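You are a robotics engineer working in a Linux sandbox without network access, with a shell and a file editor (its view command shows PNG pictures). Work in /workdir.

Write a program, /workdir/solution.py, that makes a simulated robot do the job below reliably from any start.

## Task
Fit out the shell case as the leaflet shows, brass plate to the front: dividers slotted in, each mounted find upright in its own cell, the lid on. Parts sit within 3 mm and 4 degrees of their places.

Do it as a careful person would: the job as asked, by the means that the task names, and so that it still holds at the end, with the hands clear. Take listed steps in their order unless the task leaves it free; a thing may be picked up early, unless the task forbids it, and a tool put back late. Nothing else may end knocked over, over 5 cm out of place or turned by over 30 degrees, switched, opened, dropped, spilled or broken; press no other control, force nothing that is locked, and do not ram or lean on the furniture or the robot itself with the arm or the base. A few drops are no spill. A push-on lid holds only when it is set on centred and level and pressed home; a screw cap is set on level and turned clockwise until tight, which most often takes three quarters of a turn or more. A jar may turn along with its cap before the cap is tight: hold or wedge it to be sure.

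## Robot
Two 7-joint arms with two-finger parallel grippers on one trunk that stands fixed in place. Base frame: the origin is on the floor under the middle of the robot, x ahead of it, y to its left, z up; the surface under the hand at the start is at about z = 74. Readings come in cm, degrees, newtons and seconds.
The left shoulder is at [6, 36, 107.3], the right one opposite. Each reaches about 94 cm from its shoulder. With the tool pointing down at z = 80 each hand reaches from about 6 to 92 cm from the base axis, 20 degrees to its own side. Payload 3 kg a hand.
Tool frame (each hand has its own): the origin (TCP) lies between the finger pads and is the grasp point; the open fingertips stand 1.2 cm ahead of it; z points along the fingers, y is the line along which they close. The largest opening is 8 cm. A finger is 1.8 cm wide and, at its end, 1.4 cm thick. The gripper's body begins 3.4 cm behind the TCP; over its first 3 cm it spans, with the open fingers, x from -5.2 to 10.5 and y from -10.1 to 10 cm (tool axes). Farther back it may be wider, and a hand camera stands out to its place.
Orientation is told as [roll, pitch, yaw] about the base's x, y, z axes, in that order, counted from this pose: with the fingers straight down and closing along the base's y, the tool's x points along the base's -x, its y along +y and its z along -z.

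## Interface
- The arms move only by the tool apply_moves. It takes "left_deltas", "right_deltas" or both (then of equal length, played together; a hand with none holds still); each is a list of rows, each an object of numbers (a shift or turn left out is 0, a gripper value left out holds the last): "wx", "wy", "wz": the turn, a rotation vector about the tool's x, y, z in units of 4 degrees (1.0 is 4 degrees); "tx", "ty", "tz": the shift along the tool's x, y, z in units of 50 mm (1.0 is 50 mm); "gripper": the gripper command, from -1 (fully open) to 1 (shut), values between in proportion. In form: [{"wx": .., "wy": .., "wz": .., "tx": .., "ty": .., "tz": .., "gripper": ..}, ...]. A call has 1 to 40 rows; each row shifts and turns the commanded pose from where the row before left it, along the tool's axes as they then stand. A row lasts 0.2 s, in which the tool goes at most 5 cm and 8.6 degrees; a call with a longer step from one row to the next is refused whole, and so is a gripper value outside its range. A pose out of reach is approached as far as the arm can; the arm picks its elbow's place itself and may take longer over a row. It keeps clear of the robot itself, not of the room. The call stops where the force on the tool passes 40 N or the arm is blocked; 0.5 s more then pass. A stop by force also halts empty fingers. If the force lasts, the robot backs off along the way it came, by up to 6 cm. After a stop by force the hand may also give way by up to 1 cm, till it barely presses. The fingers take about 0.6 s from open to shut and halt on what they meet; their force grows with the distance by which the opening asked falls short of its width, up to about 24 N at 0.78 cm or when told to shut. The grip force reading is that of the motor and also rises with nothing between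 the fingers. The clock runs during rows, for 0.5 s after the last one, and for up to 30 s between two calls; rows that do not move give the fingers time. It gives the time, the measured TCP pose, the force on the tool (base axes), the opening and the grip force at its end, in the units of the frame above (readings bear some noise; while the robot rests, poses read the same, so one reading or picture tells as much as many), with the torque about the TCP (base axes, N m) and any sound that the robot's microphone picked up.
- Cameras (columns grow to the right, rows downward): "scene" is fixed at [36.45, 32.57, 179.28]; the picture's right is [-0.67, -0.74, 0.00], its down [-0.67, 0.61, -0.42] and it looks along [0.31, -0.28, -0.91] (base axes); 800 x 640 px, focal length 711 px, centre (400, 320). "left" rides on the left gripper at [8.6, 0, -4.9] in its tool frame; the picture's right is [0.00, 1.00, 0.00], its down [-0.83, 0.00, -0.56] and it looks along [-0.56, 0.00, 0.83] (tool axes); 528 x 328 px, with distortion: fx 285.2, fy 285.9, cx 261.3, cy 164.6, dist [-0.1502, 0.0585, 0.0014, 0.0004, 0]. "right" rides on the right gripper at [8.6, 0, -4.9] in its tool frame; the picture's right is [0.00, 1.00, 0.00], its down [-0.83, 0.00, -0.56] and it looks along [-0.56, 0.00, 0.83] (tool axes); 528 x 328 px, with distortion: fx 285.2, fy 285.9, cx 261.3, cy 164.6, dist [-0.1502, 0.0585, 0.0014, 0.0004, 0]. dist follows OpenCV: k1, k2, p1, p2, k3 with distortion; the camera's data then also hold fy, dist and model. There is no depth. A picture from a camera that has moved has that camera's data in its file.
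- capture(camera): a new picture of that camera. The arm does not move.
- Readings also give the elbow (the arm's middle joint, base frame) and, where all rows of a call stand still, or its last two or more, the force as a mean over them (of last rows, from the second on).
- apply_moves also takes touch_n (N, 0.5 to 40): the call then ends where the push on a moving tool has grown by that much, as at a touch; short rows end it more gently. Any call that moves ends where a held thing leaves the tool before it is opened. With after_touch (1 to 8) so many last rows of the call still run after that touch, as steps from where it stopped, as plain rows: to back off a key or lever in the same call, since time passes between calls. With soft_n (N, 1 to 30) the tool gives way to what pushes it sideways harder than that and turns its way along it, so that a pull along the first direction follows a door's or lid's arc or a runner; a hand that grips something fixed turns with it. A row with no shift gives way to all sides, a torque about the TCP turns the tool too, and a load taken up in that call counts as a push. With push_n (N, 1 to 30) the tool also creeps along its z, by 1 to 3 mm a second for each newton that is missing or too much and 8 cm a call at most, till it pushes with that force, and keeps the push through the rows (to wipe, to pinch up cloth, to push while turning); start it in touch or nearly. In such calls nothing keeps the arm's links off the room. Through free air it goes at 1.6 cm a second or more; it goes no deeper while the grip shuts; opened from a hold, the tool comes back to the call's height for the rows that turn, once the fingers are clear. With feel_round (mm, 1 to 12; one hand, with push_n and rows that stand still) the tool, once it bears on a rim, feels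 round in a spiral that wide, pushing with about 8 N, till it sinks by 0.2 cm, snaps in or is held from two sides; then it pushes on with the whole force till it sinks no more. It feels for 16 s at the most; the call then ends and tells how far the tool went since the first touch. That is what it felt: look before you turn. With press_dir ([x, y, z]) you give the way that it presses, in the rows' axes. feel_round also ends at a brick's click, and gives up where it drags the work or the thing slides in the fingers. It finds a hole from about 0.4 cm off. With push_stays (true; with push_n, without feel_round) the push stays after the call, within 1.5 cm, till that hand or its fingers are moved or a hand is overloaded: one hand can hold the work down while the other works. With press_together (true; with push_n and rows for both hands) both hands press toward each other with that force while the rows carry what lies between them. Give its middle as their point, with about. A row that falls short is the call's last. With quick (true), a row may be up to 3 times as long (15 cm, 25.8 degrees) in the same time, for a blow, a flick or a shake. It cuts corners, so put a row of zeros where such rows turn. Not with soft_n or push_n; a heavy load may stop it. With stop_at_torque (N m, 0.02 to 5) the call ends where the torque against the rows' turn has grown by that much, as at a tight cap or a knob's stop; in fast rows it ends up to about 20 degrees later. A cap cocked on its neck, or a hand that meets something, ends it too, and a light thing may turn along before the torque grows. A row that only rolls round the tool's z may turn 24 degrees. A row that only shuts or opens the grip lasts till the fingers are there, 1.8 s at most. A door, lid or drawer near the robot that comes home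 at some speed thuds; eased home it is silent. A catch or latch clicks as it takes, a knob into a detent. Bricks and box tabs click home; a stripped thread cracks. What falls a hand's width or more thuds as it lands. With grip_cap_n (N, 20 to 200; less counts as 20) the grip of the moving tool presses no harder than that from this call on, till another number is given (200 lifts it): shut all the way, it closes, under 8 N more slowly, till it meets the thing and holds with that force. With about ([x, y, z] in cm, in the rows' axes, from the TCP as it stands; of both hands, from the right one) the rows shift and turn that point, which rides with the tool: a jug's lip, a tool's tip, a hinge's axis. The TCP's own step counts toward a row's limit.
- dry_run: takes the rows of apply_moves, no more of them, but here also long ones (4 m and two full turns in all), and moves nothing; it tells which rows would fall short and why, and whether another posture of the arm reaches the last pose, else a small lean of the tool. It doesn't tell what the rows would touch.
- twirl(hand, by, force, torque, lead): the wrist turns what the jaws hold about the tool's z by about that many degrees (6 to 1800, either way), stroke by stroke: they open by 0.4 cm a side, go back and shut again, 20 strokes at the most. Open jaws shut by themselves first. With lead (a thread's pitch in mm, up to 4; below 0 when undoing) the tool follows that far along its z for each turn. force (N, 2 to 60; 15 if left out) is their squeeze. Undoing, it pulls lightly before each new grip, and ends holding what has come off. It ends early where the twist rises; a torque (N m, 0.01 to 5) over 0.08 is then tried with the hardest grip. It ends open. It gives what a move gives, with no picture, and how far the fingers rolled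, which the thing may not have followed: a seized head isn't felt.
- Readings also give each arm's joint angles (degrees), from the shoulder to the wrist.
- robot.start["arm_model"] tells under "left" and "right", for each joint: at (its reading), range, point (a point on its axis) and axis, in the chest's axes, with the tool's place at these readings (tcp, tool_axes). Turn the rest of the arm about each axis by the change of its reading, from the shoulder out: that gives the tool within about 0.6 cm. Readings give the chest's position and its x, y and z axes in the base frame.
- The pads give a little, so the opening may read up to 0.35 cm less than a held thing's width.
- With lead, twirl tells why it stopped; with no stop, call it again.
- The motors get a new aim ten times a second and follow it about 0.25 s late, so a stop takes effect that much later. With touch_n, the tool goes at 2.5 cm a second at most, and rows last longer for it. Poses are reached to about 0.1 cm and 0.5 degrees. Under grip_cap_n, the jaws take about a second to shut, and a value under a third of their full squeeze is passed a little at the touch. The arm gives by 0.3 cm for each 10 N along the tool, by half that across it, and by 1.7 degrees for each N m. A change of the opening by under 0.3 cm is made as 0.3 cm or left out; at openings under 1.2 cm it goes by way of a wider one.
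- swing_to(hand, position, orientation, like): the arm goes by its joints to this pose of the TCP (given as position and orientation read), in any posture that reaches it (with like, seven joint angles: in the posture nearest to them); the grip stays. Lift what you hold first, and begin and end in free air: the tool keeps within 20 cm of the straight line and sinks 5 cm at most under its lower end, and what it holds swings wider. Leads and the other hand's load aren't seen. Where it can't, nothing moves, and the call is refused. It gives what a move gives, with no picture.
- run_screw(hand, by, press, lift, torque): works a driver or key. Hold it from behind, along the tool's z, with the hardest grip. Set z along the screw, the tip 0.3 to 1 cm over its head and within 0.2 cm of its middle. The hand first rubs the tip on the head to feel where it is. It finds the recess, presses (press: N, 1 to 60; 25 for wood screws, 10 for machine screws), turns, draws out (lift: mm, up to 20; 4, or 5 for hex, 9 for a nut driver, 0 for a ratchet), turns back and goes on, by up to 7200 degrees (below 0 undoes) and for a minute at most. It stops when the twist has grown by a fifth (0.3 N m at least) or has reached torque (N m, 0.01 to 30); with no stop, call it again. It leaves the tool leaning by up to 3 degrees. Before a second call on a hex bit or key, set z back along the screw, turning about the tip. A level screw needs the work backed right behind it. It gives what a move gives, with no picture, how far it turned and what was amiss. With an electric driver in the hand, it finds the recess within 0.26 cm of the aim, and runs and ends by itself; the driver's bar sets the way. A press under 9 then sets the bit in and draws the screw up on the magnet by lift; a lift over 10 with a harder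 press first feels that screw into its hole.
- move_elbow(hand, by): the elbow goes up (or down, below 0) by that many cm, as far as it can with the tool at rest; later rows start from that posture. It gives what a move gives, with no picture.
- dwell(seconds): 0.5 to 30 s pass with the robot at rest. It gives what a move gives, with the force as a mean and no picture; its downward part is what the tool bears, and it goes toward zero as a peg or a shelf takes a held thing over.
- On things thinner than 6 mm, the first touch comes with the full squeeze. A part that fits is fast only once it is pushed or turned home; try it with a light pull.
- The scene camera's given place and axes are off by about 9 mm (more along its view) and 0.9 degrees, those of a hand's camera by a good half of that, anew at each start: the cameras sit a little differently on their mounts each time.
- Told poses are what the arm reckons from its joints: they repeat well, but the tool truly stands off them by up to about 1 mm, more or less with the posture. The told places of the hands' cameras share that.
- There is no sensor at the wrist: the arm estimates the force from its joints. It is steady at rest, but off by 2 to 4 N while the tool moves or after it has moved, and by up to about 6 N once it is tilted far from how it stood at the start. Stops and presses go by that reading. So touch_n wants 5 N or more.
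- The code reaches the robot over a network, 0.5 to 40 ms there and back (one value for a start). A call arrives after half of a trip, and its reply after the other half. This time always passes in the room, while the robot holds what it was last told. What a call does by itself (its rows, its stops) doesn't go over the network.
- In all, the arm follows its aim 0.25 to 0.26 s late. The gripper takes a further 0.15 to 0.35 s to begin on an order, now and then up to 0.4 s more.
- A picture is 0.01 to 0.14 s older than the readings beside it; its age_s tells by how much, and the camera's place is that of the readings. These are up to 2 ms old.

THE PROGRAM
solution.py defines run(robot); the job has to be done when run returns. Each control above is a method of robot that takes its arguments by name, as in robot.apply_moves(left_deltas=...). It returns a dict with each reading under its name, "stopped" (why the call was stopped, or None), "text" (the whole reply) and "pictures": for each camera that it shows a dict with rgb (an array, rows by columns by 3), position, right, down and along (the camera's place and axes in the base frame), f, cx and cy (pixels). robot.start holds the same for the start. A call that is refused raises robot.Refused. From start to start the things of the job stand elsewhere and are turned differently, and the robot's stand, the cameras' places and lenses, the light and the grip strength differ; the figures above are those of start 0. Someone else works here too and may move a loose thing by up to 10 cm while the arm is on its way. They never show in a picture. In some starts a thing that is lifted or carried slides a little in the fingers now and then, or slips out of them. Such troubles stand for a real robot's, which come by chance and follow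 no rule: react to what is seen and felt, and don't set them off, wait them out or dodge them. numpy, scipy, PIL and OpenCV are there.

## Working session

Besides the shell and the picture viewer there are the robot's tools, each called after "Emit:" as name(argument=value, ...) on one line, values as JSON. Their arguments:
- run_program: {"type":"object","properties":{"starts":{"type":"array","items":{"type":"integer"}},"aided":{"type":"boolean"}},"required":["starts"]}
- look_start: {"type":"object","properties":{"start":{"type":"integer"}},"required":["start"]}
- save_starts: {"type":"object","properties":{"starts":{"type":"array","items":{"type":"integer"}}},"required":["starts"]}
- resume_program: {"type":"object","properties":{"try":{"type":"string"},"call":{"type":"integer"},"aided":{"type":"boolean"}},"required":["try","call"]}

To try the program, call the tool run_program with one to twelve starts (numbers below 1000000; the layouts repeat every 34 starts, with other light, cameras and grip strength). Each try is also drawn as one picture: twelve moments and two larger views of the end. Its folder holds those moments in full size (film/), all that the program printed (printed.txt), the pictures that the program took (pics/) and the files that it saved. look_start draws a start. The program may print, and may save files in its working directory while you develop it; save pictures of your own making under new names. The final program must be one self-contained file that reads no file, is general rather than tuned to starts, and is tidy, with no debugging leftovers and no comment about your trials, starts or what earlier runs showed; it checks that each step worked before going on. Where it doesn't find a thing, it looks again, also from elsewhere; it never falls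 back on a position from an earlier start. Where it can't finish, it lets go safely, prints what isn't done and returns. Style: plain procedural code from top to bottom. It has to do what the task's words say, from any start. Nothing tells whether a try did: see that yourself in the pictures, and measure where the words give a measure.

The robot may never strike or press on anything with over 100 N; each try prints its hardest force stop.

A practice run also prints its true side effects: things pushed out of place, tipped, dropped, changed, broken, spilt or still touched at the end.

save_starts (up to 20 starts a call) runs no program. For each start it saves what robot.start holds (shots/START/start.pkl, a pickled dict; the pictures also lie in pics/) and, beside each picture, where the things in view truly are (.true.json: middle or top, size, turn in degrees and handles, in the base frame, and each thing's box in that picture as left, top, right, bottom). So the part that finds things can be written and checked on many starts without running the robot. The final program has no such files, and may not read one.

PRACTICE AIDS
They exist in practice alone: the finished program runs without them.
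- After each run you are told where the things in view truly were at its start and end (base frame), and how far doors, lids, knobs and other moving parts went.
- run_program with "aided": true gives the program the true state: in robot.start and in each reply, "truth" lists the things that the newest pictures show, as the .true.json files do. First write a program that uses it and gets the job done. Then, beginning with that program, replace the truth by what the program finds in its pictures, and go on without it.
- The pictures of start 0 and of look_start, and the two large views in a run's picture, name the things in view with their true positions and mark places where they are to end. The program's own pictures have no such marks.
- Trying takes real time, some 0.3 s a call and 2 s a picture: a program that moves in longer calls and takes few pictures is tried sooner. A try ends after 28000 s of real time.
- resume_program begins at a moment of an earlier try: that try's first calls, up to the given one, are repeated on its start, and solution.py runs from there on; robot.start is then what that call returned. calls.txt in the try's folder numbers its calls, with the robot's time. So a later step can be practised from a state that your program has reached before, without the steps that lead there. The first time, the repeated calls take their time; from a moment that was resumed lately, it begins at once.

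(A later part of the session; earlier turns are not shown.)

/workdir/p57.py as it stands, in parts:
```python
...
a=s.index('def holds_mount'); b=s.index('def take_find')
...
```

```bash
cd /workdir && grep -A1 -E "start(167|168|169)" seq067.txt | cut -c1-1150; python3 - <<'EOF'
import cv2, numpy as np, glob
def pic(d,n):
    f=glob.glob(f'/workdir/runs/067_start{d}/pics/{n:03d}_*.png')[0]
    im=cv2.imread(f); cv2.putText(im,f"{d} #{n}",(4,18),0,0.6,(0,255,255),2); return im
ims=[pic(170,n) for n in (715,720,734,736,742,774)]
cv2.imwrite('/workdir/v/a.png',np.vstack([np.hstack(ims[:3]),np.hstack(ims[3:])]))
EOF
```

```text
runs/067_start167
45l(69,38|38) 49r(69,-19|38) 52r(59,-22|13) 56r(56,-19|10) 71l(73,10|28) 85l(64,9|28) 87l(66,40|38) 101l(65,40|38) 106r(68,-19|38) 120r(64,-19|38) 124l(78,39|30) 128l(81,46|13) 139l(55,14|14) 142l(55,15|12) 146l(68,14|13) 180l(68,10|30) 183l(66,10|30) 185l(68,10|30) 187l(78,39|30) 191l(84,31|13) 202l(55,14|14) 205l(55,16|12) 208l(62,15|13) 241l(62,10|30) 244l(62,10|30) 246l(62,10|30) 249r(76,-19|30) 253r(78,-24|12) 263r(62,-1|14) 266r(61,-1|12) 270r(62,13|13) 294r(65,-1|19) 297r(61,-1|12) 301r(62,14|13) 336l(64,13|30) 338l(64,13|30) 341l(65,13|30) 345r(76,-19|30) 348r(83,-24|12) 359r(67,-1|14) 362r(68,-1|12) 365r(67,6|13) 401l(64,7|30) 403l(64,7|30) 405l(64,6|30) 409r(73,-20|13) 412r(69,-21|10) 419r(69,2|12) 437r(69,5|13) 439r(54,-13|13) 442r(53,-18|10) 451r(66,2|12) 468r(63,5|13) 470r(62,-17|13) 474r(61,-19|10) 483r(57,2|12) 500r(61,3|13) 502r(60,-7|13) 508l(55,-9|10) 514l(69,9|12) 529l(73,12|13) 551l(73,12|13) 555r(75,-16|13) 559r(71,-14|10) 568r(63,9|12) 587r(63,12|13) 589r(63,-8|13) 595l(67,-10|10) 604l(59,9|12) 619l(56,11|13) 639l(61,10|13) 658l(61,11|13) 675l(61,10|13) 679r(67,-26|13) 681r(57,-22|13) 686l(55,-19|10) 696l(63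,16
runs/067_start168
45l(74,38|38) 49r(74,-19|38) 52r(64,-12|13) 54r(62,-29|13) 59r(62,-30|11) 72r(77,-6|13) 77l(78,9|28) 92l(69,9|28) 94l(72,38|38) 109l(65,38|38) 113r(72,-18|38) 127r(63,-18|37) 131l(78,38|30) 134l(80,31|13) 142l(60,14|14) 146l(60,15|12) 149l(73,15|13) 184l(73,10|30) 186l(67,12|30) 188l(73,10|30) 190l(77,38|30) 194l(84,46|13) 205l(60,14|14) 208l(60,15|12) 211l(67,15|13) 245l(67,10|30) 247l(66,10|30) 249l(67,10|30) 253r(76,-18|30) 256r(78,-24|12) 267r(67,-1|14) 270r(66,-1|12) 273r(67,13|13) 309l(70,14|30) 311l(68,14|30) 313l(70,13|30) 318r(76,-18|30) 321r(83,-24|12) 331r(72,-1|13) 335r(73,-1|12) 338r(72,6|13) 369r(69,-1|19) 372r(73,-1|12) 375r(73,6|13) 410l(70,7|30) 412l(65,9|30) 414l(70,6|30) 418r(74,-19|13) 420r(59,-32|13) 424r(55,-31|10) 431r(68,4|12) 448r(71,1|13) 471l(69,0|13) 476r(66,-18|13) 481l(61,-19|10) 489l(62,2|12) 507l(66,4|13) 511r(55,-12|13) 516l(55,-10|10) 525l(77,11|12) 541l(74,8|13) 545r(73,-8|13) 550l(69,-4|10) 558l(69,11|12) 575l(70,7|13) 594l(70,7|13) 598r(67,-10|13) 603l(61,-11|10) 609l(63,11|12) 623l(66,8|13) 627r(66,-26|13) 629r(60,-8|13) 634l(55,-7|10) 643l(69,18|12) 660l(72,15|13) 664r(74,-28|13) 667r(70,-28|10
runs/067_start169
45l(69,33|38) 49r(69,-24|38) 52r(63,-37|13) 56r(59,-42|7) 72r(57,-23|13) 76r(53,-26|10) 90l(73,4|28) 103l(64,4|28) 105l(67,33|38) 118l(66,33|38) 123r(68,-24|38) 136r(64,-24|38) 140l(78,34|30) 144l(80,41|13) 157l(69,22|30) 159l(69,22|30) 161l(69,22|30) 202r(55,-0|14) 205r(55,-1|12) 209r(68,-1|13) 243l(68,4|30) 245l(64,6|30) 247l(68,4|30) 249l(78,34|30) 253l(85,41|13) 260l(55,9|14) 264l(55,10|12) 267l(62,9|13) 298l(62,4|30) 300l(62,4|30) 303l(62,4|30) 307r(77,-24|30) 310r(79,-29|13) 319r(67,-7|14) 322r(68,-7|12) 325r(68,8|13) 359l(65,8|30) 361l(65,8|30) 363l(65,8|30) 367r(77,-24|30) 371r(84,-29|13) 378r(68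,-7|14) 381r(69,-7|12) 384r(68,1|13) 419l(65,1|30) 421l(63,2|30) 423l(65,1|30) 427r(74,-25|13) 430r(71,-26|10) 437r(73,-4|12) 455r(69,-1|13) 457r(53,-25|13) 460r(53,-30|10) 470r(64,-4|12) 485r(65,-0|13) 487r(64,4|28) 489r(67,-4|13) 510r(68,-4|13) 512r(67,-25|13) 515r(68,-23|10) 525r(60,-2|12) 541r(57,-4|13) 543r(53,-16|13) 548l(57,-11|10) 558l(70,3|13) 572l(73,7|13) 576r(75,-20|13) 579r(71,-20|10) 586r(64,3|12) 601r(65,7|13) 603r(64,-13|13) 608l(62,-16|10) 618l(58,5|13) 635l(61,2|13) 639r(67,-31|13) 641r(59,-21|13) 646l(54,-21|10) 65
```

View /workdir/v/a.png

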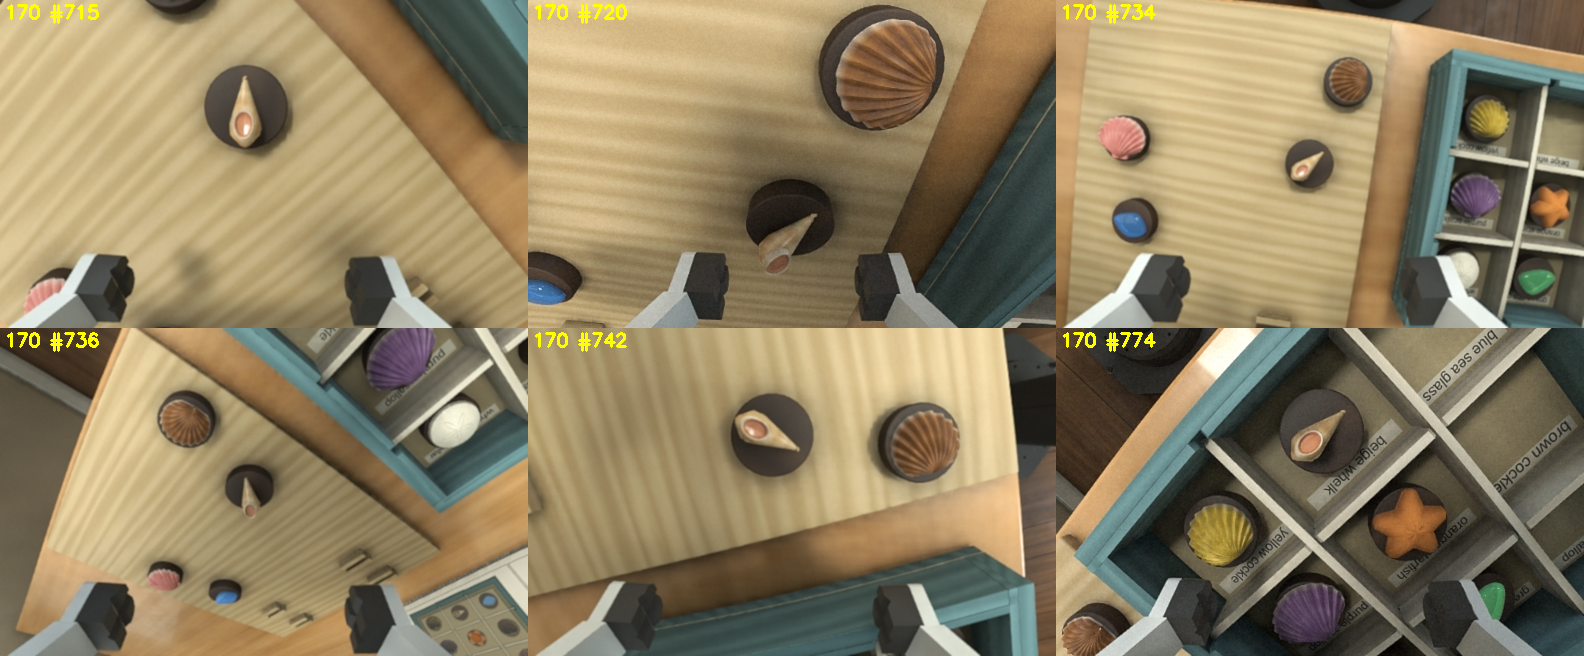

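```bash
cd /workdir && python3 - <<'EOF'
import cv2, numpy as np, glob
def pic(d,n):
    f=glob.glob(f'/workdir/runs/067_start{d}/pics/{n:03d}_*.png')[0]
    im=cv2.imread(f); cv2.putText(im,f"{d} #{n}",(4,18),0,0.6,(0,255,255),2); return im
ims=[pic(169,n) for n in (159,209,245)]+[pic(167,n) for n in (270,294,338)]
cv2.imwrite('/workdir/v/a.png',np.vstack([np.hstack(ims[:3]),np.hstack(ims[3:])]))
EOF
cmp solution.py sol_v3.py && cmp solution.py runs/067_start178/solution.py && echo "solution.py is the tested file"
```

```text
solution.py is the tested file
```

View /workdir/v/a.png

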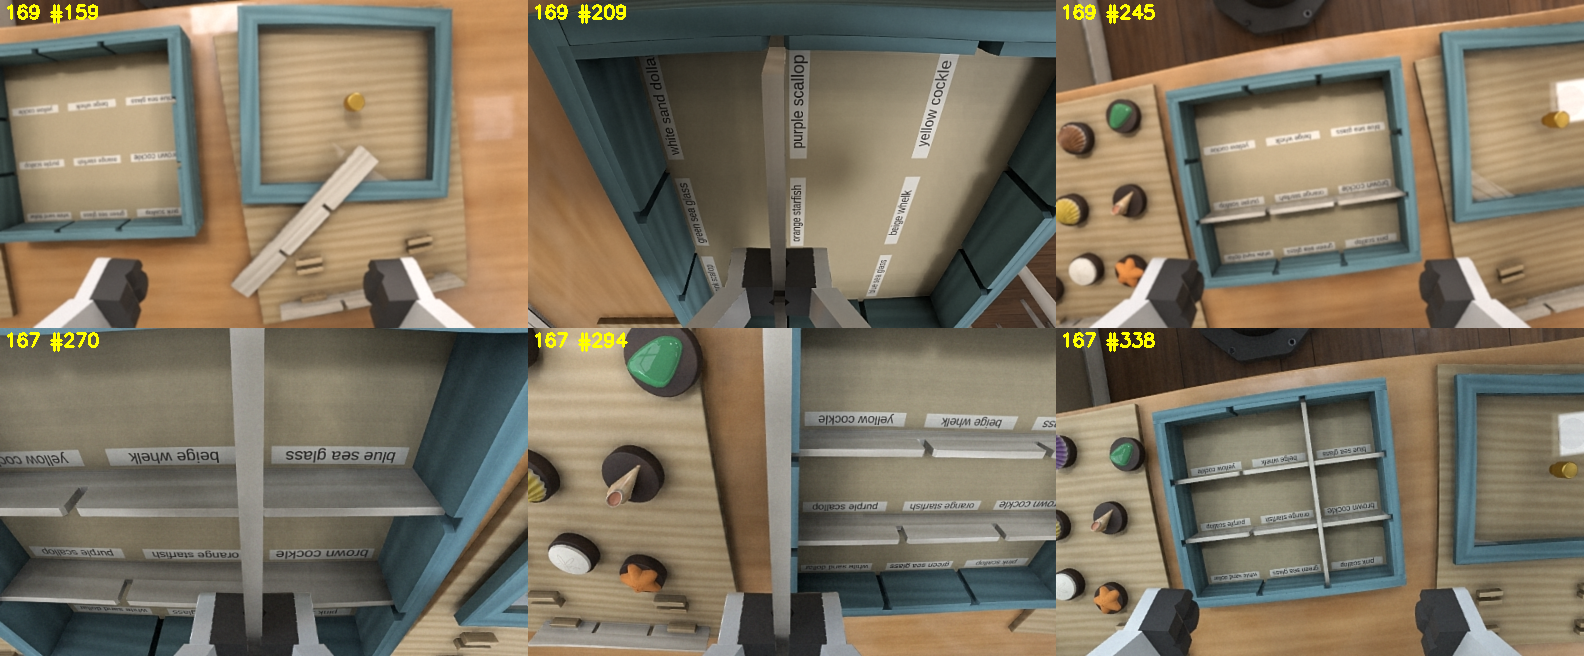

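View /workdir/runs/067_start169/film.png

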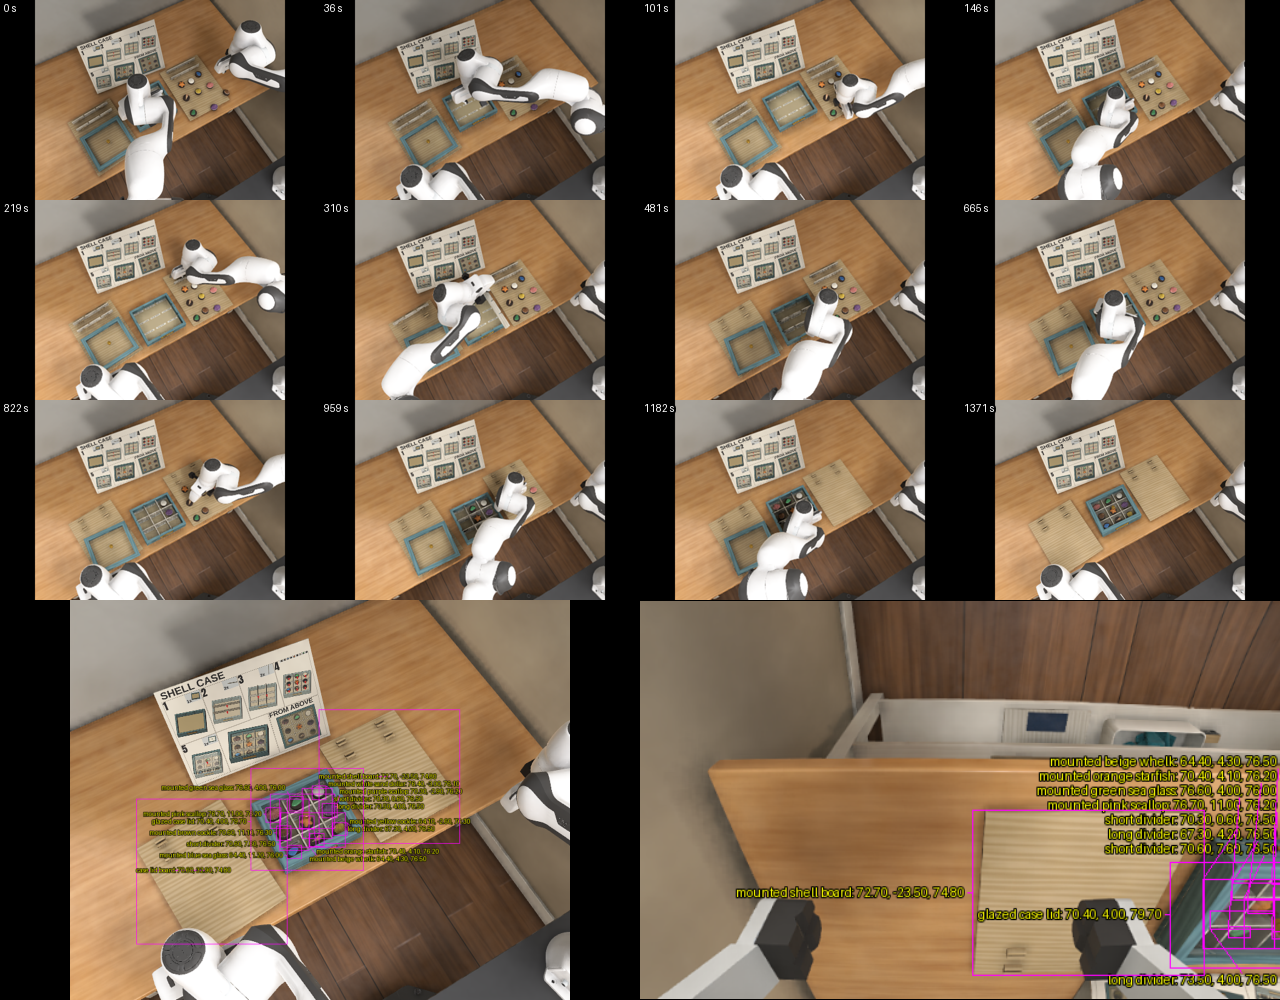

